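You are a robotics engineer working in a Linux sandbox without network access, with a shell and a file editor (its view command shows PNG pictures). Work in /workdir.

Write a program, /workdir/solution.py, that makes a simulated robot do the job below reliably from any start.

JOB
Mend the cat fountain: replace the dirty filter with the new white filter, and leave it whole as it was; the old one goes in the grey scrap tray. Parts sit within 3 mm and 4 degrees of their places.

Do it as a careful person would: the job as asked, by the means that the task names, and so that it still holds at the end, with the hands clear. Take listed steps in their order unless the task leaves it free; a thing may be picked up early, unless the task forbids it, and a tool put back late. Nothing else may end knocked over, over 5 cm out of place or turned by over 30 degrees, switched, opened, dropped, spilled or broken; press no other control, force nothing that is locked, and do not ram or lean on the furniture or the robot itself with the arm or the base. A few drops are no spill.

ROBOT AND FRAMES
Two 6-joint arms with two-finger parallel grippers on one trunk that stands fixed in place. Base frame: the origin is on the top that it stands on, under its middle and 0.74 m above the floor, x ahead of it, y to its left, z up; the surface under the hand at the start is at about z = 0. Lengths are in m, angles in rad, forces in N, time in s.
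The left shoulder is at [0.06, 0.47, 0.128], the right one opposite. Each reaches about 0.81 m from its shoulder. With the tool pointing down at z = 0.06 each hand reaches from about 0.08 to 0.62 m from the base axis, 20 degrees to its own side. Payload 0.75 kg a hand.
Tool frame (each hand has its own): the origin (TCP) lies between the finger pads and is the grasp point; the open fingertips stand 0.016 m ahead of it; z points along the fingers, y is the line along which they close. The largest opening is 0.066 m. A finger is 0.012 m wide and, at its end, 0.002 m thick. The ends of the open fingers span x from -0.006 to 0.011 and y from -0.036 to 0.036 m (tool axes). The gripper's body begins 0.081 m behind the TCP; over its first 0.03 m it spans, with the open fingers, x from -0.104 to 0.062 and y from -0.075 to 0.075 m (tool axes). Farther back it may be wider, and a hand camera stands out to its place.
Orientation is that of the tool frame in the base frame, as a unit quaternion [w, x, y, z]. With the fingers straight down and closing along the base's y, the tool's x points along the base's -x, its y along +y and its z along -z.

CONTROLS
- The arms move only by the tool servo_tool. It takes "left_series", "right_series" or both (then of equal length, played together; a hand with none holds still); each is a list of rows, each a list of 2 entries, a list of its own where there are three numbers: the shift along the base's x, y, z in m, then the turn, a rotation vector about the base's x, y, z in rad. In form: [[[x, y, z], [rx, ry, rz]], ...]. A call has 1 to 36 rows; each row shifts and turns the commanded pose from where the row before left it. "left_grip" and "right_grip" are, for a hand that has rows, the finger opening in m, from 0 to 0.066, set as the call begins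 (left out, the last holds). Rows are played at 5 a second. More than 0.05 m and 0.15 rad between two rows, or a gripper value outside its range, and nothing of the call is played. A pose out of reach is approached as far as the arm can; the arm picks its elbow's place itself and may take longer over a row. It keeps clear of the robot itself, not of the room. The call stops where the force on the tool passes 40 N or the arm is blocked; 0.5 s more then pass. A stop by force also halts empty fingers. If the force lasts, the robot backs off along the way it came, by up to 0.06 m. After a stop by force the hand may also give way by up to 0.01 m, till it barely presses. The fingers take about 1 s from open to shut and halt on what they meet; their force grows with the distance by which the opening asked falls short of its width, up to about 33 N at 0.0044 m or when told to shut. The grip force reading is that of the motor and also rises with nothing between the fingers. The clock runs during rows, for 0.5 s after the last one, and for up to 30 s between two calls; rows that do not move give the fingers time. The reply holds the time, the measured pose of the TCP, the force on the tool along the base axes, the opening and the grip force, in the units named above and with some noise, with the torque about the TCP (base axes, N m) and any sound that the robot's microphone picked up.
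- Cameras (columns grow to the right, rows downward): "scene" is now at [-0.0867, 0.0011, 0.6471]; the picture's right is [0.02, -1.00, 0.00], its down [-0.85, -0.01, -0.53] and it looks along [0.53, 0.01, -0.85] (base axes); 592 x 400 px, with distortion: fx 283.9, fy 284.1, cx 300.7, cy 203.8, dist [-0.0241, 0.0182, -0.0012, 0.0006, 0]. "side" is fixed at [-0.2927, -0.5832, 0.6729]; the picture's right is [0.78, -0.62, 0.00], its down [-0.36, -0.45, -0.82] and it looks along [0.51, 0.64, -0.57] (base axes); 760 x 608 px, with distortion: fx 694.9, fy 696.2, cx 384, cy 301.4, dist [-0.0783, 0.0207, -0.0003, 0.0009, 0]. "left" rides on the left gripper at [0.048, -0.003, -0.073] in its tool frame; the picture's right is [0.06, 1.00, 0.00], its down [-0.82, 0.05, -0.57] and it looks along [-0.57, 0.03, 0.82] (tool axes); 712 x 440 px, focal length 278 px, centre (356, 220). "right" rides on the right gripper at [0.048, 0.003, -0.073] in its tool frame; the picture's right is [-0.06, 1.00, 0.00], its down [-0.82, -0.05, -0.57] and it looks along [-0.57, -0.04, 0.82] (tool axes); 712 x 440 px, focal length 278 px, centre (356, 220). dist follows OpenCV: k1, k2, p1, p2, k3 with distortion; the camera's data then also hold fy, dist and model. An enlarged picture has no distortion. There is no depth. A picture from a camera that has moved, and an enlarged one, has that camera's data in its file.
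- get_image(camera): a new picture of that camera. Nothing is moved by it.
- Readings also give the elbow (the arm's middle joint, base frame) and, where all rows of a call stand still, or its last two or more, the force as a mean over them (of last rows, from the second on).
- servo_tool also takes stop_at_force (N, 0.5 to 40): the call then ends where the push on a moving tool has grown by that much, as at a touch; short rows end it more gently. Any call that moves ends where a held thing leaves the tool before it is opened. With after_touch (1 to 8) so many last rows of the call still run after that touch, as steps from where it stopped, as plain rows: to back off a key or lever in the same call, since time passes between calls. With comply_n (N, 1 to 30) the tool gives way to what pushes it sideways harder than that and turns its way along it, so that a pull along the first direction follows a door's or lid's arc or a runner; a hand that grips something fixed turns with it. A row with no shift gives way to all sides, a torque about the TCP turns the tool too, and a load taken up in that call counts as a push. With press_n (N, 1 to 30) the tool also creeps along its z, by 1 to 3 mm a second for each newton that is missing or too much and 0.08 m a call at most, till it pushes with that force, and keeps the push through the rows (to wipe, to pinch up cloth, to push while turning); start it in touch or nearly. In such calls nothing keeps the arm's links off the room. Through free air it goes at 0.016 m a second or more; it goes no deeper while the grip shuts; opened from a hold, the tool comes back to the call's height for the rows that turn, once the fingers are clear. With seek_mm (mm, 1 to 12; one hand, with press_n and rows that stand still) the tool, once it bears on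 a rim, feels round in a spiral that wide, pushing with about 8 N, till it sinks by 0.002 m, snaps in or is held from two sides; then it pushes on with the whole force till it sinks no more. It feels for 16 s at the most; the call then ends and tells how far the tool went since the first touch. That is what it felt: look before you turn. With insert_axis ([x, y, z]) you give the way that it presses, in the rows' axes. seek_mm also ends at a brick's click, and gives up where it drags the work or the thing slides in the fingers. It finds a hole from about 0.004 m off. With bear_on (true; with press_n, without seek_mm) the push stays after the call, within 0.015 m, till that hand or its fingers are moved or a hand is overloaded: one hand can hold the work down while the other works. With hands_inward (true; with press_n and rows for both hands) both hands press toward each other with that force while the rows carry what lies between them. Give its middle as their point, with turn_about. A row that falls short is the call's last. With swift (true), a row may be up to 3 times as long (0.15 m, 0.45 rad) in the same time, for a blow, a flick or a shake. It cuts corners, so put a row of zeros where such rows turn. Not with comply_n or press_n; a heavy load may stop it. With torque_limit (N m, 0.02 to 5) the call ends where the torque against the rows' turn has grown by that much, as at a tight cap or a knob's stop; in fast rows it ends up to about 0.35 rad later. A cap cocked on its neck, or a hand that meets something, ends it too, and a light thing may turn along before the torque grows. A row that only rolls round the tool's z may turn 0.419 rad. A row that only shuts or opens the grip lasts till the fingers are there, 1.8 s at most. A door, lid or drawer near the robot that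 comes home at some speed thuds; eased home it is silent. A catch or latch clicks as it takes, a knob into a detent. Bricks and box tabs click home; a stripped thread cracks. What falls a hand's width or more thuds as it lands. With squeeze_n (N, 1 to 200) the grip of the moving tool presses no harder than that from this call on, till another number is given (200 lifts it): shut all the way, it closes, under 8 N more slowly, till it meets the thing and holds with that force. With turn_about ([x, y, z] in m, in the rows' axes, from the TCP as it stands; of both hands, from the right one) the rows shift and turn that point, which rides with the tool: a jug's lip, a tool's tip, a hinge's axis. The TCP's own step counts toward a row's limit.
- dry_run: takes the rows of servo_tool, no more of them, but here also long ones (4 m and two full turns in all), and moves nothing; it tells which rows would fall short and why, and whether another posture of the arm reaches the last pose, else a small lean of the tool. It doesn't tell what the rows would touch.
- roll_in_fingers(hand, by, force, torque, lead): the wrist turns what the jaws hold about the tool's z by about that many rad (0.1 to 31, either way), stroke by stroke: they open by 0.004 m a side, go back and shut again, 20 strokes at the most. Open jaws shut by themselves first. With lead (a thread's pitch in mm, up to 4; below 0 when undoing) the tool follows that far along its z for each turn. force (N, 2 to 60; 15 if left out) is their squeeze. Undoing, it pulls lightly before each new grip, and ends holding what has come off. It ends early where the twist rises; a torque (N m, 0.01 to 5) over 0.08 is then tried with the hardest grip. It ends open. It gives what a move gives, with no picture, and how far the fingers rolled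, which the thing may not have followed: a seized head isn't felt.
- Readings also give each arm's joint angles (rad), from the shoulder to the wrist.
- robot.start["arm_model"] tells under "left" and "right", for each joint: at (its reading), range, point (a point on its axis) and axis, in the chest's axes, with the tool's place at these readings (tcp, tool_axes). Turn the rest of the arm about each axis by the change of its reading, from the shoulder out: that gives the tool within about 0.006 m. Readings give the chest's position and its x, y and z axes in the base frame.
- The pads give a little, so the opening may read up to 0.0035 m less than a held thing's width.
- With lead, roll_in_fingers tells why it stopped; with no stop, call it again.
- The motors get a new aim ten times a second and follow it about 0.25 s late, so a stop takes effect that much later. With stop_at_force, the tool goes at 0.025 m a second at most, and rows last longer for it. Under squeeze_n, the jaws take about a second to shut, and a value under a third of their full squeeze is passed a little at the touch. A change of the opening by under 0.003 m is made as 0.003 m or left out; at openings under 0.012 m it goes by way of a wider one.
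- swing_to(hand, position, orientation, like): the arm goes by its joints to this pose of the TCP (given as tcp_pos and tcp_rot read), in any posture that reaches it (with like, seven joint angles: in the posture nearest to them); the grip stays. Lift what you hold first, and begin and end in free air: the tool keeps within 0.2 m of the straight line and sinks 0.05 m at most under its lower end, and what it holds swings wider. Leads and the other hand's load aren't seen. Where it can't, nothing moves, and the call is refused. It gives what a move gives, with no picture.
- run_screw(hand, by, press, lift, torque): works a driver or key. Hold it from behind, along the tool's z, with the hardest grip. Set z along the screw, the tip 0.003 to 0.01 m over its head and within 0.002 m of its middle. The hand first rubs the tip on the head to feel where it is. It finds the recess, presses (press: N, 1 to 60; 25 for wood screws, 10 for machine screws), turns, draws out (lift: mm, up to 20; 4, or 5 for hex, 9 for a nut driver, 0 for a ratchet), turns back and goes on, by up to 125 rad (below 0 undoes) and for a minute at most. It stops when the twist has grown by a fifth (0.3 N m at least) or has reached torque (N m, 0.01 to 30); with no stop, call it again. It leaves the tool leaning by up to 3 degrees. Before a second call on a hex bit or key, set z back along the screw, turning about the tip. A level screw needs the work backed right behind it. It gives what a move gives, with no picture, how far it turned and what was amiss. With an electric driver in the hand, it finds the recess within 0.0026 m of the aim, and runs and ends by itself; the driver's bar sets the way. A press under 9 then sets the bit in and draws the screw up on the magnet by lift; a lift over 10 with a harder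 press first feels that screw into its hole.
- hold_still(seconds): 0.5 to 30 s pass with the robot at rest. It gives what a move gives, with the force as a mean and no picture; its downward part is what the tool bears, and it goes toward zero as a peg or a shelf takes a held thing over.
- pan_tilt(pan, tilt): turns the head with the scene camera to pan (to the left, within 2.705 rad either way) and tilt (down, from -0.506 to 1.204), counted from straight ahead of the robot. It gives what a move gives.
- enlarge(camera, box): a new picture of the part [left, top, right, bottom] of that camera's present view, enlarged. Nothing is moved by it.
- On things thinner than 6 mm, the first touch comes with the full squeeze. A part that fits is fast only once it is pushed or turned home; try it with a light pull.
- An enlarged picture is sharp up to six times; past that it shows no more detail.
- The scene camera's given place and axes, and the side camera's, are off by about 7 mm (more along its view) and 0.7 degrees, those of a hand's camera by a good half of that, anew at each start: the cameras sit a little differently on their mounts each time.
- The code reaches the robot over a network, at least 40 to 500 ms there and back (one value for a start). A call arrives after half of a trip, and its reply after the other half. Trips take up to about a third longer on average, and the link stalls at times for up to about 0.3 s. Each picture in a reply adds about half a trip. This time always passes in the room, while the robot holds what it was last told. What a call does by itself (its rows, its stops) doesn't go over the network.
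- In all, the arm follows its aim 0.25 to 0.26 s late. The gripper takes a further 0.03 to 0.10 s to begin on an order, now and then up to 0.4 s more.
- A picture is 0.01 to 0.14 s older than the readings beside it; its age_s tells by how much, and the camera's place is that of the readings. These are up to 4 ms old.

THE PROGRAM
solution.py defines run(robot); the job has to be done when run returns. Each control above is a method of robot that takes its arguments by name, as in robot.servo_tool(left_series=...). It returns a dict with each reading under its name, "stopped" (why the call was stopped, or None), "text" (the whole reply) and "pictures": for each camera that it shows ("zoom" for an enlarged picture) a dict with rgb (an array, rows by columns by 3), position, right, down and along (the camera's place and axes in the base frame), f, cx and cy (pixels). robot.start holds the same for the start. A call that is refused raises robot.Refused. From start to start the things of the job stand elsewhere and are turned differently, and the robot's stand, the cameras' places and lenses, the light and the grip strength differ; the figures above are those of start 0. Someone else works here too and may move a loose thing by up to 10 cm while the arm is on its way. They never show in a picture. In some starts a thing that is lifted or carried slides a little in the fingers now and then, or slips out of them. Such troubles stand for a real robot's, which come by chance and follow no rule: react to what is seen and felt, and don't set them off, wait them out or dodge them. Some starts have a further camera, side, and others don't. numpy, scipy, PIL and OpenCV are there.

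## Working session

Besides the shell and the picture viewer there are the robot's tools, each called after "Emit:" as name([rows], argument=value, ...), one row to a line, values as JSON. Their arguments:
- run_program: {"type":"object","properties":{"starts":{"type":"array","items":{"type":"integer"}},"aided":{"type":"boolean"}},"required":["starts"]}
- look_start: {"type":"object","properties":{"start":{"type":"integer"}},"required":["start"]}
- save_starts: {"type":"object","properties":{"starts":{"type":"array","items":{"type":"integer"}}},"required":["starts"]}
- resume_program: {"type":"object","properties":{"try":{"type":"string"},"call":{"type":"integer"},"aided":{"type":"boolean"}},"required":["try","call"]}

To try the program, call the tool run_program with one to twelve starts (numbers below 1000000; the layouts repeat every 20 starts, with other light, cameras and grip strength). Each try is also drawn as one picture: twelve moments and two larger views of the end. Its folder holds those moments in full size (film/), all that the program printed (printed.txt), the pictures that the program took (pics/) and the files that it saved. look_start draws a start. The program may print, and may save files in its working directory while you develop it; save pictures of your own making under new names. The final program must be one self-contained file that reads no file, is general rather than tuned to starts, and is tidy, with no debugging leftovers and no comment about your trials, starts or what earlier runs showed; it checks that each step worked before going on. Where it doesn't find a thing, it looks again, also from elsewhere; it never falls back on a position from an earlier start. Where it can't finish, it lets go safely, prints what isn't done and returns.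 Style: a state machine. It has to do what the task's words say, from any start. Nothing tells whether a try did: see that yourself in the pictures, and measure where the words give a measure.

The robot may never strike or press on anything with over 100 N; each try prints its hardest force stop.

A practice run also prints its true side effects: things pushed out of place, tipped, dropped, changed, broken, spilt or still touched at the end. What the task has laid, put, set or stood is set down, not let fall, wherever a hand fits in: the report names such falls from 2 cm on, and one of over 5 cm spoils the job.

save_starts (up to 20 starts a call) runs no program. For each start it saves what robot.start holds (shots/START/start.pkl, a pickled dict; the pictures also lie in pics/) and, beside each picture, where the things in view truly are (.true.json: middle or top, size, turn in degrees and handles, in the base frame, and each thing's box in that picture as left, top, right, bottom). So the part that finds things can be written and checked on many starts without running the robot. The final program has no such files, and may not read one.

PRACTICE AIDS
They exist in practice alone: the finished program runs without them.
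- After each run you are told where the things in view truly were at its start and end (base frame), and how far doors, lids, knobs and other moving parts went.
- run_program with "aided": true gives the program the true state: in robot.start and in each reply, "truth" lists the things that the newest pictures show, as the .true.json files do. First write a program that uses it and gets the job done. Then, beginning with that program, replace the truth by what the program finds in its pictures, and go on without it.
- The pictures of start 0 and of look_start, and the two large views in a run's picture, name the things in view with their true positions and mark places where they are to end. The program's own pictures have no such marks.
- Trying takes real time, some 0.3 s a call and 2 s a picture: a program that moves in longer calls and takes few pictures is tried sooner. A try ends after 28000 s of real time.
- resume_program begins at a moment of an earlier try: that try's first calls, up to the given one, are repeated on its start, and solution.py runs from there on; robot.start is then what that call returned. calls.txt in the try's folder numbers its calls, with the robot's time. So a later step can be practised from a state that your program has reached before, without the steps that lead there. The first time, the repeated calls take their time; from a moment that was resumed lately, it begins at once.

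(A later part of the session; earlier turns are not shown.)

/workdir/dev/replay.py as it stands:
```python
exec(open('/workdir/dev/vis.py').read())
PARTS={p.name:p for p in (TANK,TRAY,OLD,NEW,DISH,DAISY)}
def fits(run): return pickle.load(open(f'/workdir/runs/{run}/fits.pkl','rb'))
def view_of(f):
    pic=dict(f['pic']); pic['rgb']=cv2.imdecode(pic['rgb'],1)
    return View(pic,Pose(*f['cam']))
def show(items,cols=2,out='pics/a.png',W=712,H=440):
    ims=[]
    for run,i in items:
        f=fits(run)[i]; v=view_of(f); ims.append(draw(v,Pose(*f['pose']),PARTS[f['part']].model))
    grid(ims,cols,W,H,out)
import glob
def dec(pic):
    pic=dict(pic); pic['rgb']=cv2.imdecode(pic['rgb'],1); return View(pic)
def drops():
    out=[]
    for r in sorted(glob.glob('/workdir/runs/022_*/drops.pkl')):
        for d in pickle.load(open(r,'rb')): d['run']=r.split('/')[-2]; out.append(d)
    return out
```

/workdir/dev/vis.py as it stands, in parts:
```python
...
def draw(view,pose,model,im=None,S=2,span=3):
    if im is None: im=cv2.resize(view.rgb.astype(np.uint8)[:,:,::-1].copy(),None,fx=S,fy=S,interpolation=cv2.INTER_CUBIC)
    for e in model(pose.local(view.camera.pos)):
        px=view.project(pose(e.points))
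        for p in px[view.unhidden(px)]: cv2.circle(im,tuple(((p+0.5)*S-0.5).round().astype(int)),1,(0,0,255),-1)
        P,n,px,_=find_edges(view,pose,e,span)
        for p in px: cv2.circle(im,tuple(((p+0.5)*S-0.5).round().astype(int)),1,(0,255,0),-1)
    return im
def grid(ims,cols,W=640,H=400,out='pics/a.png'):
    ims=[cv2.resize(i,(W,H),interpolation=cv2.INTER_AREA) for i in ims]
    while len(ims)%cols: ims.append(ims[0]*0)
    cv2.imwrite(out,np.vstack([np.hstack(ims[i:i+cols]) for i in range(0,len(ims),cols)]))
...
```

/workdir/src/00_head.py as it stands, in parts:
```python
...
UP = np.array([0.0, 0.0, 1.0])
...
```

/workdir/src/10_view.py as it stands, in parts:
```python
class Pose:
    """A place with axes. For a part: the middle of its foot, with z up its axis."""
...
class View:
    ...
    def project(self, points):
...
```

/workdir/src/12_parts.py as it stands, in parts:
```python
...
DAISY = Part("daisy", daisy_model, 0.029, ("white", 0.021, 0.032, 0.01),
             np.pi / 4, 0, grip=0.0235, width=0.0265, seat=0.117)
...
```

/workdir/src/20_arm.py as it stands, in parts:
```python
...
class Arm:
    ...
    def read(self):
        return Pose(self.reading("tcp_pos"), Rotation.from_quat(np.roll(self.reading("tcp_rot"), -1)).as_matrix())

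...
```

```bash
cd /workdir; grep -vE "^\s+(step|push)|sunk|scene (scrap|dirty)|LABEL" runs/033_start104/log.txt | sed -n '/SIGHT white/,$p' | head -150 | cut -c1-185
```

```text
[374s #197] SIGHT white filter left lean 15 swerve 0 open 0.0659 white (323.0 201.0 0.5) y-98 t0
    #200 fit42 hand tank d0.07 sh 0.85 n 181 at (239.5 6.6 -6.4) yaw 172 tilt 0.2 vsguess (10.8 2.0 -6.4) err (9.5 10.6 -6.9) 0.4s
    #204 fit43 hand tank d0.015 sh 0.90 n 128 at (239.1 6.8 -6.3) yaw 173 tilt 0.3 vsguess (-0.7 0.9 -0.2) err (9.1 10.8 -6.8) 0.4s
[397s #204] TAKE white filter left lean 15 swerve 0 open 0.0659 white (323.0 201.0 0.5) y-98 t0
    #208 fit44 hand white d0.07 sh 0.88 n 207 at (317.8 208.9 -4.7) yaw 19 tilt 2.6 vsguess (-3.4 -1.4 -4.7) err (-5.2 7.9 -5.2) 0.8s
    #212 fit45 hand white d0.015 sh 0.93 n 173 at (325.0 209.5 -3.8) yaw 19 tilt 0.2 vsguess (2.0 0.4 -0.1) err (2.0 8.5 -4.3) 0.0s
    #218 feel left reached None off (0.8 -0.4 1.6) F [-1.1, 1.4, 2.2] white (323.0 201.0 0.5) y-98 t0 | tank (230.0 -4.0 0.5) y-98 t0
    #220 fit46 hand white d0.012 sh 0.94 n 147 at (325.4 209.8 -4.0) yaw 19 tilt 0.3 vsguess (-0.6 1.0 -1.8) err (1.4 8.8 -4.5) 0.0s
[429s #220] LIFT white filter left lean 15 swerve -25 open 0.0279 white (324.0 201.0 0.5) y-98 t0
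    #222 fit47 hand white d0.012 sh 0.87 n 135 at (329.6 206.6 158.0) yaw 20 tilt 0.4 vsguess (0.4 -0.3 0.2) err (3.6 9.6 -4.5) 0.8s
[436s #222] FIT white filter left lean 15 swerve -25 open 0.0279 white (326.0 197.0 162.5) y-99 t1
    #224 fit48 scene tank d0.03 sh 0.72 n 134 at (231.4 4.3 -2.9) yaw 172 tilt 0.6 vsguess (2.7 -0.2 -2.9) err (1.4 8.3 -3.4) 0.4s
    #225 fit49 hand white d0.012 sh 0.86 n 127 at (236.4 4.2 158.5) yaw 22 tilt 1.1 vsguess (0.1 -0.0 -0.0) err (8.4 11.2 -6.0) 0.8s
    #226 fit50 scene white d0.03 sh 0.94 n 143 at (225.2 -0.2 165.3) yaw 23 tilt 0.9 vsguess (-11.2 -4.3 6.8) err (-2.8 6.8 0.8) 0.1s
    #228 fit51 hand white d0.012 sh 0.84 n 131 at (239.8 5.7 141.8) yaw 21 tilt 0.8 vsguess (-0.1 0.3 -0.6) err (8.8 10.7 -5.7) 0.8s
    #251 feel left reached -0.2 off (-1.1 0.0 -0.2) F [0.9, -0.3, 15.0] white (230.0 -5.0 53.5) y-93 t0 | tank (231.0 -5.0 0.5) y-98 t0
[490s #251] RELEASE white filter left lean 15 swerve -25 open 0.0271 white (230.0 -5.0 53.5) y-93 t0
    #256 fit52 hand white d0.01 sh 0.84 n 157 at (238.2 6.8 47.2) yaw 26 tilt 0.3 vsguess (0.2 -0.3 -0.2) err (8.2 11.8 -6.3) 0.7s
[497s #256] SURVEY white filter left lean 15 swerve -25 open 0.0659 white (230.0 -5.0 53.5) y-93 t0
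    #260 fit53 scene tank d0.03 sh 0.99 n 220 at (231.1 3.6 -3.2) yaw 172 tilt 0.4 vsguess (2.4 -1.0 -3.2) err (0.1 8.6 -3.7) 0.1s
    #263 fit56 scene dish d0.03 sh 0.92 n 280 at (70.5 160.6 0.4) yaw 160 tilt 0.4 vsguess (-0.1 -0.1 0.4) err (-2.5 7.6 0.4) 0.5s
    #264 fit57 scene daisy d0.03 sh 0.99 n 83 at (53.0 -172.9 0.6) yaw -168 tilt 0.4 vsguess (-0.1 0.2 0.6) err (-1.0 7.1 0.6) 0.0s
[508s #264] CHOOSE white filter left lean 15 swerve -25 open 0.0659 white (230.0 -5.0 53.5) y-93 t0
[508s #264] PLAN dish left lean 15 swerve -25 open 0.0659 dish (73.0 153.0 0.0) y-110 t0
[508s #264] SIGHT dish left lean 15 swerve 0 open 0.0659 dish (73.0 153.0 0.0) y-110 t0
    #266 fit58 hand tank d0.07 sh 0.95 n 202 at (240.3 5.8 -6.9) yaw 169 tilt 0.3 vsguess (11.0 2.2 -6.9) err (9.3 10.8 -7.4) 0.0s
    #270 fit59 hand tank d0.015 sh 0.94 n 136 at (239.7 6.1 -6.1) yaw 169 tilt 0.3 vsguess (-0.7 1.4 0.4) err (8.7 11.1 -6.6) 0.0s
[528s #270] TAKE dish left lean 15 swerve 0 open 0.0659 dish (73.0 153.0 0.0) y-110 t0
    #274 fit60 hand dish d0.07 sh 0.93 n 266 at (90.8 163.6 -4.3) yaw 158 tilt 0.8 vsguess (20.2 2.9 -4.3) err (17.8 10.6 -4.3) 0.1s
    #278 fit61 hand dish d0.015 sh 1.00 n 200 at (86.9 166.7 -5.3) yaw 157 tilt 0.7 vsguess (-2.2 2.6 -0.3) err (13.9 13.7 -5.3) 0.0s
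    #284 feel left reached None off (-1.8 0.0 0.8) F [-0.5, 1.7, 2.4] dish (73.0 153.0 0.0) y-110 t0 | tank (231.0 -5.0 0.5) y-98 t0
    #286 fit62 hand dish d0.012 sh 1.00 n 164 at (86.7 166.4 -5.1) yaw 157 tilt 0.1 vsguess (0.3 0.3 -0.4) err (13.7 13.4 -5.1) 0.0s
[559s #286] LIFT dish left lean 15 swerve 3 open 0.0319 dish (73.0 153.0 0.0) y-110 t0
    #288 fit63 hand dish d0.012 sh 1.00 n 165 at (89.6 162.1 160.5) yaw 158 tilt 1.1 vsguess (-0.2 -0.2 0.8) err (14.6 11.1 -5.5) 0.0s
[566s #288] FIT dish left lean 15 swerve 3 open 0.0319 dish (75.0 151.0 166.0) y-111 t1
    #290 fit64 scene tank d0.03 sh 0.54 n 97 at (232.1 2.9 -0.6) yaw 173 tilt 1.0 vsguess (2.8 -0.7 -0.6) err (1.1 7.9 -1.1) 0.3s
    #291 fit65 hand dish d0.012 sh 1.00 n 160 at (237.8 5.3 143.8) yaw 173 tilt 1.0 vsguess (0.6 -0.7 -0.2) err (8.8 11.3 -5.2) 0.0s
    #292 fit66 scene dish d0.03 sh 0.92 n 195 at (227.6 1.3 149.3) yaw 174 tilt 1.1 vsguess (-10.2 -4.0 5.6) err (-1.4 7.3 -0.7) 0.5s
    #294 fit67 hand dish d0.012 sh 0.99 n 159 at (239.8 5.6 141.7) yaw 172 tilt 0.0 vsguess (-0.1 0.3 -0.1) err (8.8 10.6 -6.3) 0.0s
    #312 feel left reached -0.4 off (0.0 -0.2 -0.4) F [2.7, -2.3, 11.2] dish (231.0 -5.0 81.0) y-95 t0 | tank (231.0 -5.0 0.5) y-98 t0
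[607s #312] RELEASE dish left lean 15 swerve 3 open 0.0311 dish (231.0 -5.0 81.0) y-95 t0
    #317 fit68 hand dish d0.01 sh 0.97 n 200 at (239.7 6.3 73.9) yaw 173 tilt 0.1 vsguess (-0.2 0.2 -0.6) err (8.7 11.3 -7.1) 0.0s
[614s #317] SURVEY dish left lean 15 swerve 3 open 0.0659 dish (231.0 -5.0 81.0) y-95 t0
    #321 fit69 scene dish d0.03 sh 0.96 n 291 at (229.7 2.3 80.3) yaw 175 tilt 0.4 vsguess (0.4 -1.3 -0.7) err (-1.3 7.3 -0.7) 0.0s
    #324 fit72 scene daisy d0.03 sh 0.99 n 83 at (53.0 -172.9 0.6) yaw -168 tilt 0.4 vsguess (-0.1 0.2 0.6) err (-1.0 7.1 0.6) 0.0s
[624s #324] CHOOSE dish left lean 15 swerve 3 open 0.0659 dish (231.0 -5.0 81.0) y-95 t0
[624s #324] PLAN daisy left lean 15 swerve 3 open 0.0659 daisy (54.0 -180.0 0.0) y-79 t0
[624s #324] SIGHT daisy right lean 15 swerve 0 open 0.0659 daisy (54.0 -180.0 0.0) y-79 t0
    #327 fit73 hand dish d0.07 sh 0.99 n 280 at (234.6 -2.8 76.2) yaw 177 tilt 0.4 vsguess (5.3 -5.1 -4.8) err (3.6 2.2 -4.8) 0.1s
    #331 fit74 hand dish d0.015 sh 0.97 n 191 at (235.0 -3.2 76.1) yaw 177 tilt 0.1 vsguess (0.4 -1.4 -0.5) err (4.0 1.8 -4.9) 0.0s
[644s #331] TAKE daisy right lean 15 swerve 0 open 0.0659 daisy (54.0 -180.0 0.0) y-79 t0
    #335 fit75 hand daisy d0.07 sh 0.98 n 82 at (59.4 -176.2 -1.4) yaw -166 tilt 0.8 vsguess (6.3 -3.1 -1.4) err (5.4 3.8 -1.4) 0.0s
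    #339 fit76 hand daisy d0.015 sh 1.00 n 84 at (59.3 -178.1 -2.8) yaw -165 tilt 0.6 vsguess (-0.1 -1.8 -1.4) err (5.3 1.9 -2.8) 0.0s
    #345 feel right reached None off (-0.3 -1.3 -0.1) F [-1.7, 0.4, 3.3] daisy (54.0 -180.0 0.0) y-79 t0 | tank (231.0 -5.0 0.5) y-98 t0
    #347 fit77 hand daisy d0.012 sh 0.55 n 46 at (58.6 -178.3 -2.7) yaw -165 tilt 0.9 vsguess (-0.4 1.2 1.1) err (4.6 1.7 -2.7) 0.4s
[675s #347] LIFT daisy right lean 15 swerve -1 open 0.025 daisy (54.0 -180.0 0.0) y-79 t0
    #349 fit78 hand daisy d0.012 sh 0.73 n 61 at (62.2 -172.9 146.9) yaw -167 tilt 0.6 vsguess (0.4 0.6 -10.9) err (7.2 3.1 -2.1) 0.3s
[682s #349] FIT daisy right lean 15 swerve -1 open 0.025 daisy (55.0 -176.0 149.0) y-79 t1
    #350 STOPPED stopped in row 18 (right hand): the held thing left the tool; the commanded pose is now the measured one
FIT: the right arm stopped in row 18 (right hand): the held thing left the tool; the commanded pose is now the measured one
[688s #350] RECOVER daisy right lean 15 swerve -1 open 0.0 daisy (188.0 -56.0 92.0) y71 t180
[694s #353] SURVEY daisy right lean 15 swerve -1 open 0.0659 daisy (188.0 -56.0 92.0) y71 t180
[700s #355] TRACE daisy right lean 15 swerve -1 open 0.0659 daisy (188.0 -56.0 92.0) y71 t180
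    #356 fit79 ASLANT daisy mid (229.3 2.3 127.0) sh 0.19 n 16 at (221.4 25.9 119.2) axis [ 0.4918 -0.7252  0.482 ] tilt 61.2 daisy (188.0 -56.0 92.0) y71 t180 0.9s
    #356 fit80 ASLANT daisy mid (229.3 2.3 127.0) sh 0.16 n 14 at (191.1 32.0 158.8) axis [ 0.5019 -0.7223  0.4758] tilt 61.6 daisy (188.0 -56.0 92.0) y71 t180 0.8s
    #357 fit81 ASLANT daisy mid (189.3 -49.7 105.0) sh 0.68 n 57 at (184.9 -48.4 104.0) axis [ 0.0008 -0.0012  1.    ] tilt 0.1 daisy (188.0 -56.0 92.0) y71 t180 0.8s
    #357 fit82 ASLANT daisy mid (189.3 -49.7 105.0) sh 0.98 n 86 at (185.1 -48.4 94.0) axis [-0.0021 -0.0054  1.    ] tilt 0.3 daisy (188.0 -56.0 92.0) y71 t180 0.7s
    #357 SIGHTING scene daisy sh 0.98 over True mid (185.7 -48.6 107.9) tilt 0 true (188.0 -56.0 106.0) t180
[700s #357] PLAN daisy right lean 15 swerve -1 open 0.0659 daisy (188.0 -56.0 92.0) y71 t180
[700s #357] TAKE daisy right lean 0 swerve 0 open 0.0659 daisy (188.0 -56.0 92.0) y71 t180
    #359 fit83 hand daisy d0.07 sh 1.00 n 88 at (193.3 -53.8 90.0) yaw -18 tilt 0.2 vsguess (7.6 -5.3 -3.0) err (5.3 2.2 -2.0) 0.1s
    #363 fit84 hand daisy d0.015 sh 0.99 n 87 at (193.5 -54.7 89.1) yaw -18 tilt 0.6 vsguess (0.3 -1.0 -0.8) err (5.5 1.3 -2.9) 0.0s
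    #369 feel right reached None off (0.2 -1.2 0.2) F [0.1, 0.1, 3.2] daisy (188.0 -56.0 92.0) y71 t180 | tank (231.0 -5.0 0.5) y-98 t0
    #371 fit85 hand daisy d0.012 sh 0.84 n 54 at (194.1 -55.0 88.8) yaw -17 tilt 0.5 vsguess (0.1 0.9 0.1) err (6.1 1.0 -3.2) 0.3s
[738s #371] LIFT daisy right lean 0 swerve 0 open 0.0178 daisy (188.0 -56.0 92.0) y71 t180
    #373 fit86 hand daisy d0.012 sh 0.86 n 56 at (193.3 -53.7 154.9) yaw -18 tilt 0.7 vsguess (-0.2 0.2 0.2) err (5.3 1.3 -3.1) 0.4s
[742s #373] OFFER daisy right lean 0 swerve 0 open 0.0178 daisy (188.0 -55.0 158.0) y72 t180
[753s #376] TAKE daisy left lean -14 swerve -15 open 0.0659 daisy (253.0 15.0 323.0) y-10 t90
    #378 fit87 hand daisy d0.07 sh 0.55 n 46 at (235.8 -3.4 323.3) yaw -37 tilt 86.6 vsguess (-2.1 -12.8 -6.5) err (-17.2 -18.4 2.3) 0.4s
TAKE: the daisy is not where it was
[759s #378] RECOVER daisy left lean -14 swerve -15 open 0.0659 daisy (253.0 15.0 321.0) y-7 t90
[779s #384] LIFT daisy right lean 0 swerve -15 open 0.0178 daisy (235.0 -67.0 295.0) y91 t164
    #386 fit88 hand daisy d0.012 sh 0.75 n 49 at (237.3 -62.0 297.1) yaw 2 tilt 13.7 vsguess (0.3 -0.3 -0.1) err (2.3 5.0 -3.9) 0.3s
[781s #386] PARK daisy right lean 0 swerve -15 open 0.0178 daisy (235.0 -67.0 301.0) y91 t164
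    #389 fit89 hand daisy d0.012 sh 0.80 n 56 at (60.9 -182.2 62.3) yaw 1 tilt 0.8 vsguess (0.0 0.3 -0.9) err (7.9 2.8 -2.7) 0.3s
    #403 feel right reached -2.6 off (0.4 0.1 -2.6) F [-0.1, -2.0, 11.9] daisy (53.0 -181.0 0.0) y88 t179 | tank (231.0 -5.0 0.5) y-98 t0
[823s #407] SURVEY daisy right lean 0 swerve -15 open 0.0659 daisy (53.0 -181.0 0.0) y88 t180
[832s #410] TRACE daisy right lean 0 swerve -15 open 0.0659 daisy (53.0 -181.0 0.0) y88 t180
    #411 fit90 ASLANT daisy mid (60.4 -179.7 10.0) sh 0.73 n 61 at (52.9 -174.8 7.9) axis [-0.0166  0.0064  0.9998] tilt 1.0 daisy (53.0 -181.0 0.0) y88 t180 0.8s
    #411 fit91 ASLANT daisy mid (60.4 -179.7 10.0) sh 0.99 n 87 at (52.3 -174.1 0.4) axis [ 0.0028 -0.007   1.    ] tilt 0.4 daisy (53.0 -181.0 0.0) y88 t180 0.8s
    #411 SIGHTING scene daisy sh 0.99 over True mid (52.6 -174.5 14.3) tilt 0 true (53.0 -181.0 14.0) t180
[832s #411] PLAN daisy right lean 0 swerve -15 open 0.0659 daisy (53.0 -181.0 0.0) y88 t180
[832s #411] TAKE daisy right lean 0 swerve 0 open 0.0659 daisy (53.0 -181.0 0.0) y88 t180
    #414 fit92 hand daisy d0.07 sh 1.00 n 88 at (60.6 -178.4 -1.2) yaw -0 tilt 0.3 vsguess (8.1 -4.0 -1.2) err (7.6 2.6 -1.2) 0.1s
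    #418 fit93 hand daisy d0.015 sh 0.97 n 85 at (60.7 -179.7 -2.4) yaw 1 tilt 0.9 vsguess (0.0 -1.3 -1.2) err (7.7 1.3 -2.4) 0.0s
    #424 feel right reached None off (-0.3 -2.1 -0.2) F [0.0, 1.0, 3.2] daisy (53.0 -181.0 0.0) y88 t180 | tank (231.0 -5.0 0.5) y-98 t0
    #426 fit94 hand daisy d0.012 sh 0.79 n 57 at (60.0 -180.0 -2.6) yaw 1 tilt 1.0 vsguess (-0.4 2.5 0.8) err (7.0 1.0 -2.6) 0.3s
[864s #426] LIFT daisy right lean 0 swerve 0 open 0.0178 daisy (53.0 -181.0 0.0) y88 t180
    #428 fit95 hand daisy d0.012 sh 0.76 n 50 at (59.8 -176.2 155.5) yaw 1 tilt 1.2 vsguess (0.2 0.6 0.8) err (7.8 2.8 -2.5) 0.4s
[871s #428] OFFER daisy right lean 0 swerve 0 open 0.0178 daisy (52.0 -179.0 158.0) y90 t179
[884s #431] TAKE daisy left lean -14 swerve -15 open 0.0659 daisy (255.0 12.0 318.0) y5 t90
    #433 fit96 hand daisy d0.07 sh 0.52 n 44 at (186.8 -25.9 338.6) yaw -1 tilt 90.6 vsguess (-53.8 -32.5 12.7) err (-68.2 -37.9 22.6) 0.4s
TAKE: the daisy is not where it was
[890s #433] RECOVER daisy left lean -14 swerve -15 open 0.0659 daisy (255.0 12.0 316.0) y9 t91
[910s #439] LIFT daisy right lean 0 swerve -15 open 0.0178 daisy (233.0 -65.0 297.0) y91 t163
    #441 fit97 hand daisy d0.012 sh 0.76 n 51 at (236.1 -60.3 298.0) yaw 2 tilt 14.3 vsguess (0.2 -0.6 -0.1) err (3.1 4.7 -4.0) 0.3s
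[911s #441] PARK daisy right lean 0 swerve -15 open 0.0178 daisy (233.0 -65.0 302.0) y92 t164
    #444 fit98 hand daisy d0.012 sh 0.85 n 61 at (443.5 -340.4 57.1) yaw -70 tilt 0.9 vsguess (-0.5 -0.0 -0.9) err (1.5 -0.4 0.1) 0.3s
    #458 feel right reached 0.3 off (1.6 1.2 0.3) F [-6.9, -2.4, 9.4] daisy (450.0 -338.0 0.0) y17 t179 | tank (231.0 -5.0 0.5) y-98 t0
[955s #462] SURVEY daisy right lean 0 swerve -15 open 0.0659 daisy (450.0 -338.0 0.0) y17 t180
[962s #465] TRACE daisy right lean 0 swerve -15 open 0.0659 daisy (450.0 -338.0 0.0) y17 t180
    #466 fit99 ASLANT daisy mid (452.2 -338.5 10.0) sh 0.67 n 56 at (450.1 -328.3 9.7) axis [-0.0033 -0.0059  1.    ] tilt 0.4 daisy (450.0 -338.0 0.0) y17 t180 0.8s
    #466 fit100 ASLANT daisy mid (452.2 -338.5 10.0) sh 0.95 n 84 at (450.5 -328.5 -0.4) axis [-0.0041 -0.0066  1.    ] tilt 0.4 daisy (450.0 -338.0 0.0) y17 t180 0.8s
    #466 SIGHTING scene daisy sh 0.95 over True mid (451.4 -329.1 13.6) tilt 0 true (450.0 -338.0 14.0) t180
[962s #466] PLAN daisy right lean 0 swerve -15 open 0.0659 daisy (450.0 -338.0 0.0) y17 t180
[962s #466] TAKE daisy right lean 0 swerve 0 open 0.0659 daisy (450.0 -338.0 0.0) y17 t180
    #469 fit101 hand daisy d0.07 sh 0.98 n 86 at (452.2 -337.8 1.7) yaw 19 tilt 0.4 vsguess (0.8 -8.8 1.7) err (2.2 0.2 1.7) 0.1s
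    #473 fit102 hand daisy d0.015 sh 0.99 n 87 at (452.0 -338.6 1.0) yaw 19 tilt 0.3 vsguess (-0.2 -0.8 -0.7) err (2.0 -0.6 1.0) 0.0s
    #479 feel right reached None off (-0.6 -0.3 0.9) F [-4.8, -3.1, 0.0] daisy (450.0 -338.0 0.0) y17 t180 | tank (231.0 -5.0 0.5) y-98 t0
    #481 fit103 hand daisy d0.012 sh 0.88 n 61 at (451.9 -337.8 0.6) yaw 20 tilt 1.1 vsguess (-0.1 0.3 -0.6) err (1.9 -0.8 0.6) 0.3s
[992s #481] LIFT daisy right lean 0 swerve 0 open 0.0178 daisy (450.0 -337.0 0.0) y17 t180
    #483 fit104 hand daisy d0.012 sh 0.86 n 59 at (455.2 -335.0 153.1) yaw 20 tilt 0.8 vsguess (0.1 0.2 0.2) err (1.2 -1.0 0.1) 0.3s
[999s #483] OFFER daisy right lean 0 swerve 0 open 0.0178 daisy (454.0 -334.0 153.0) y19 t179
[1014s #486] TAKE daisy left lean -14 swerve -15 open 0.0659 daisy (256.0 14.0 323.0) y-15 t90
    #488 fit105 hand daisy d0.07 sh 0.60 n 50 at (238.5 -3.3 322.9) yaw -88 tilt 89.0 vsguess (-2.1 -12.5 -5.9) err (-16.5 -17.3 2.9) 0.5s
TAKE: the daisy is not where it was
[1020s #488] RECOVER daisy left lean -14 swerve -15 open 0.0659 daisy (255.0 14.0 320.0) y-6 t90
[1040s #494] LIFT daisy right lean 0 swerve -15 open 0.0178 daisy (235.0 -68.0 304.0) y92 t163
    #496 fit106 hand daisy d0.012 sh 0.65 n 51 at (238.5 -62.5 308.2) yaw 92 tilt 14.9 vsguess (0.6 0.4 0.1) err (3.5 5.5 -3.8) 0.3s
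[1042s #496] PARK daisy right lean 0 swerve -15 open 0.0178 daisy (235.0 -68.0 312.0) y92 t163
    #499 fit107 hand daisy d0.012 sh 0.76 n 55 at (58.4 -185.4 62.5) yaw 92 tilt 0.9 vsguess (-0.5 0.2 -0.7) err (8.4 2.6 -2.5) 0.3s
    #513 feel right reached -2.8 off (-0.0 0.1 -2.8) F [1.5, 0.6, 13.0] daisy (53.0 -182.0 0.0) y89 t179 | tank (231.0 -5.0 0.5) y-98 t0
[1085s #517] SURVEY daisy right lean 0 swerve -15 open 0.0659 daisy (53.0 -182.0 0.0) y89 t180
[1094s #520] TRACE daisy right lean 0 swerve -15 open 0.0659 daisy (53.0 -182.0 0.0) y89 t180
    #521 fit108 ASLANT daisy mid (60.1 -179.8 10.0) sh 0.74 n 62 at (52.1 -175.2 8.5) axis [-0.0125  0.0058  0.9999] tilt 0.8 daisy (53.0 -182.0 0.0) y89 t180 0.7s
    #521 fit109 ASLANT daisy mid (60.1 -179.8 10.0) sh 0.99 n 87 at (51.6 -174.6 0.5) axis [ 0.0029 -0.0067  1.    ] tilt 0.4 daisy (53.0 -182.0 0.0) y89 t180 0.7s
    #521 SIGHTING scene daisy sh 0.99 over True mid (51.8 -175.0 14.5) tilt 0 true (53.0 -182.0 14.0) t180
[1094s #521] PLAN daisy right lean 0 swerve -15 open 0.0659 daisy (53.0 -182.0 0.0) y89 t180
[1094s #521] TAKE daisy right lean 0 swerve 0 open 0.0659 daisy (53.0 -182.0 0.0) y89 t180
    #524 fit110 hand daisy d0.07 sh 0.99 n 87 at (59.8 -179.2 -1.2) yaw 1 tilt 0.5 vsguess (8.0 -4.3 -1.2) err (6.8 2.8 -1.2) 0.1s
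    #528 fit111 hand daisy d0.015 sh 0.99 n 87 at (60.2 -180.0 -2.0) yaw 1 tilt 0.6 vsguess (0.3 -0.8 -0.9) err (7.2 2.0 -2.0) 0.0s
    #534 feel right reached None off (-0.2 0.9 2.1) F [0.1, -2.2, 2.7] daisy (53.0 -182.0 0.0) y89 t180 | tank (231.0 -5.0 0.5) y-98 t0
    #536 fit112 hand daisy d0.012 sh 0.80 n 56 at (59.2 -180.3 -2.5) yaw 2 tilt 1.2 vsguess (-0.4 -1.9 -2.2) err (7.2 1.7 -2.5) 0.4s
[1126s #536] LIFT daisy right lean 0 swerve 0 open 0.0178 daisy (52.0 -182.0 0.0) y89 t180
    #538 fit113 hand daisy d0.012 sh 0.82 n 54 at (60.9 -174.5 153.5) yaw 5 tilt 1.1 vsguess (0.7 0.4 -0.2) err (7.9 3.5 -2.5) 0.3s
[1133s #538] OFFER daisy right lean 0 swerve 0 open 0.0176 daisy (53.0 -178.0 156.0) y94 t179
[1146s #541] TAKE daisy left lean -25 swerve -15 open 0.0659 daisy (253.0 17.0 315.0) y161 t91
    #543 fit114 hand daisy d0.07 sh 0.85 n 71 at (237.4 5.4 313.9) yaw -16 tilt 92.0 vsguess (-0.4 -6.4 -8.9) err (-15.6 -11.6 1.9) 0.4s
    #547 fit115 hand daisy d0.015 sh 0.93 n 78 at (241.5 7.3 314.4) yaw -17 tilt 93.0 vsguess (4.1 1.9 0.5) err (-10.5 -9.7 3.4) 0.4s
    #553 feel left reached None off (-0.5 0.0 0.8) F [-3.6, 3.4, -1.8] daisy (252.0 18.0 310.0) y156 t92 | tank (231.0 -5.0 0.5) y-98 t0
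```

View /workdir/runs/033_start208/film.png

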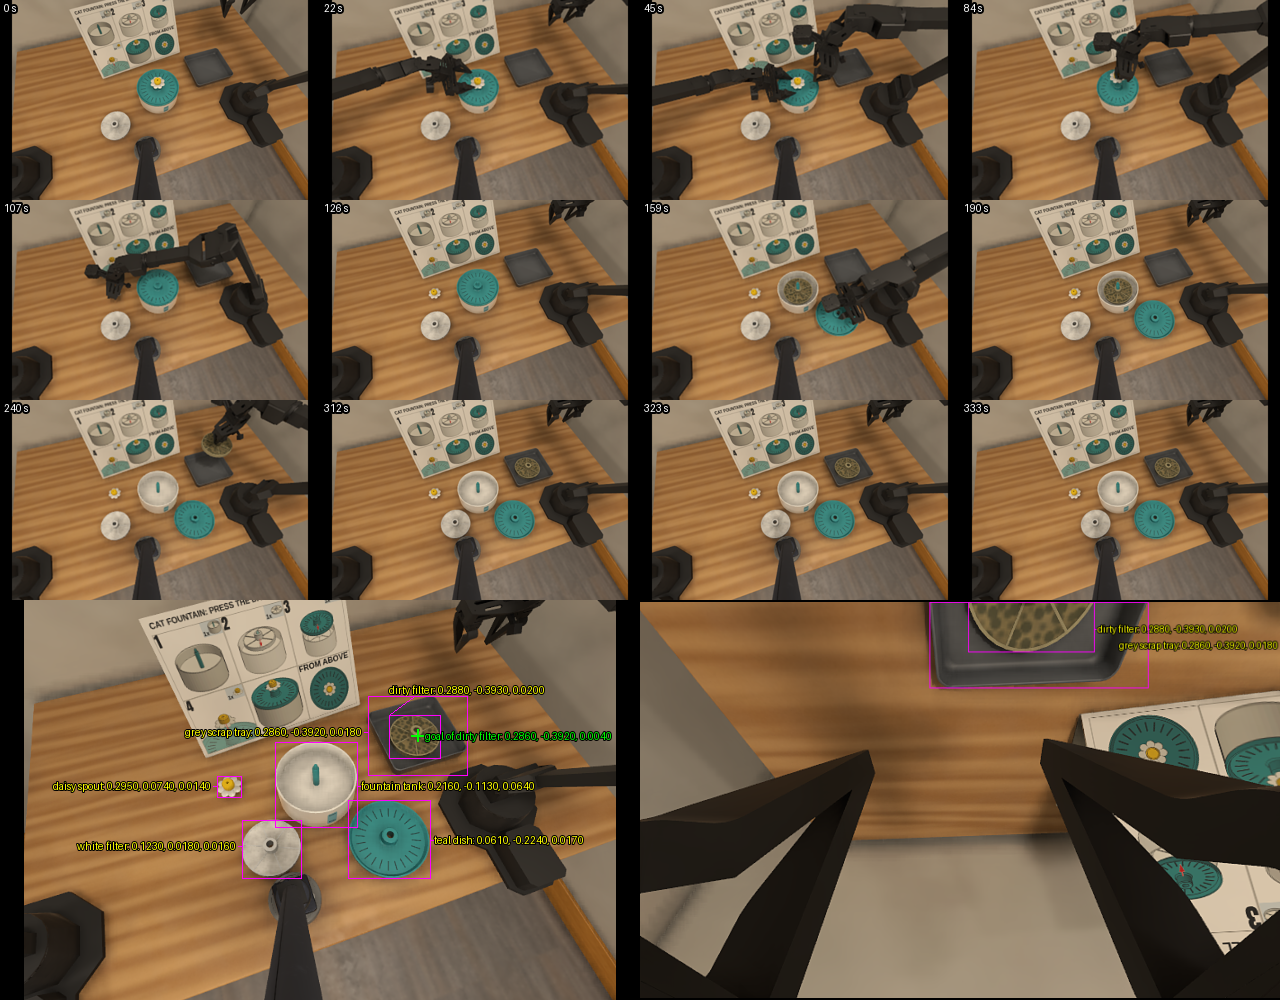

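```bash
cd /workdir; cat > /tmp/v.py <<'EOF'
exec(open('/workdir/dev/replay.py').read())
F=fits('033_start104'); ims=[]
for i in (87,96,105,114):
    f=F[i]; v=view_of(f); v.black_hides=False; v.more_channels='light dark'
    im=draw(v,Pose(*f['pose']),DAISY.model,S=3)
    c=((v.project(Pose(*F[87 if i==96 else i]['pose'])(UP*0.01))+0.5)*3).astype(int)
    ims.append(im[max(c[1]-330,0):c[1]+330,max(c[0]-480,0):c[0]+480])
grid(ims,2,700,480)
EOF
python3 /tmp/v.py; cat dev/plan_test.py | head -90
```

```text
import pickle,json,sys,time
exec(open('/workdir/solution.py').read().split('# ---------------- dev')[0])
np.set_printoptions(precision=2,suppress=True,linewidth=200)
def setup(s):
    S=pickle.load(open(f'shots/{s}/start.pkl','rb')); R=type('R',(),{})(); R.start=S
    T={t['name']:t for t in json.load(open(f'shots/{s}/pics/000_scene.true.json'))['things'] if 'centre' in t}
    j=Job(R)
    for p,n in ((TANK,'fountain tank'),(NEW,'white filter'),(TRAY,'grey scrap tray')): j.places[p]=Pose(flat(np.array(T[n]['centre'])))
    j.scene.view=View(dict(S['pictures']['scene'],rgb=S['pictures']['scene']['rgb']*j.link.gains['scene']))
    return j
if __name__=='__main__' and sys.argv[1]=='plan':
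  for s in range(20):
    j=setup(s); out=[]
    try:
        for k in range(9):
            if j.choose() is State.END: break
            st=j.plan(); out.append(f"{j.part.name[:5]}>{j.errand.name[0]} {j.hand.name[0]}{np.degrees(j.lean):.0f}"+(f" sw{np.degrees(j.swerve):.0f}" if j.swerve else '')+(f" {j.goal.pos[:2]}" if j.errand is State.PARK else ''))
            if j.part in j.stack: j.stack.remove(j.part)
            j.places.pop(j.part,None)
            if j.errand is State.PARK: j.places[j.part]=j.goal
            elif j.errand is State.SCRAP: j.places[j.part]=j.places[TRAY]
            else: j.stack.append(j.part); j.clicked=j.part is DAISY
    except Setback as e: out.append(str(e))
    print(s,j.places[TANK].pos[:2],' | '.join(out))
if __name__=='__main__' and sys.argv[1]=='offer':
  j=setup(5)
  def path(arm,P):
    q=arm.inverse(P[0],arm.joints); Q=[]; err=0
    for a,b in zip(P,P[1:]):
        for t in np.linspace(0,1,25):
            p=Pose(a.pos+t*(b.pos-a.pos),turn(t*turn_vector(b.rot@a.rot.T))@a.rot); q=arm.inverse(p,q); Q.append(q); err=max(err,np.linalg.norm(arm.forward(q)[0].pos-p.pos))
    Q=np.array(Q); print('  ',arm.name,'min',Q.min(0),'max',Q.max(0),'end',Q[-1],'maxstep',np.abs(np.diff(Q,axis=0)).max(0),'err',round(err,4))
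  rest=lambda arm:Pose(at_height(arm.shoulder+[0.25,0,0],0.25),tool_axes(0,0.26))
  for arm in j.arms:
    for part in (DAISY,NEW):
      for lean in np.radians([0,14,-7]):
        j.part,j.hand,j.lean=part.other_side,arm,lean
        grasp=j.grip_pose(Pose(ZERO),0,lean).inverse()
        heading, back = -arm.side * np.pi / 2, np.array([0.0, 0.07 * arm.side, 0.0])
        down = Pose(j.MEETING + back, tool_axes(heading, j.LEANS[0])); level = Pose(j.MEETING, tool_axes(heading, np.pi / 2 + lean))
        place=j.part.turned_over(level@grasp); j.swap_hands(); _,l,sw=j.awkward_grip(place,[j.hand]); g=j.parking([(j.hand,l)])[0]
        print(arm.name,part.name,round(np.degrees(lean)),'axis',place.axis,place.pos,'B lean',np.degrees(l).round(),'sw',np.degrees(sw).round(),'park',g.pos)
        path(arm,[rest(arm),down,level]); t=j.grip_pose(place,j.hand.heading_to(place.pos)+sw,l)
        path(j.hand,[rest(j.hand),t.shifted(0.11*place.axis+0.045*UP),t,j.grip_pose(Pose(at_height(g.pos,0.158)),j.hand.heading_to(g.pos),l)])
```

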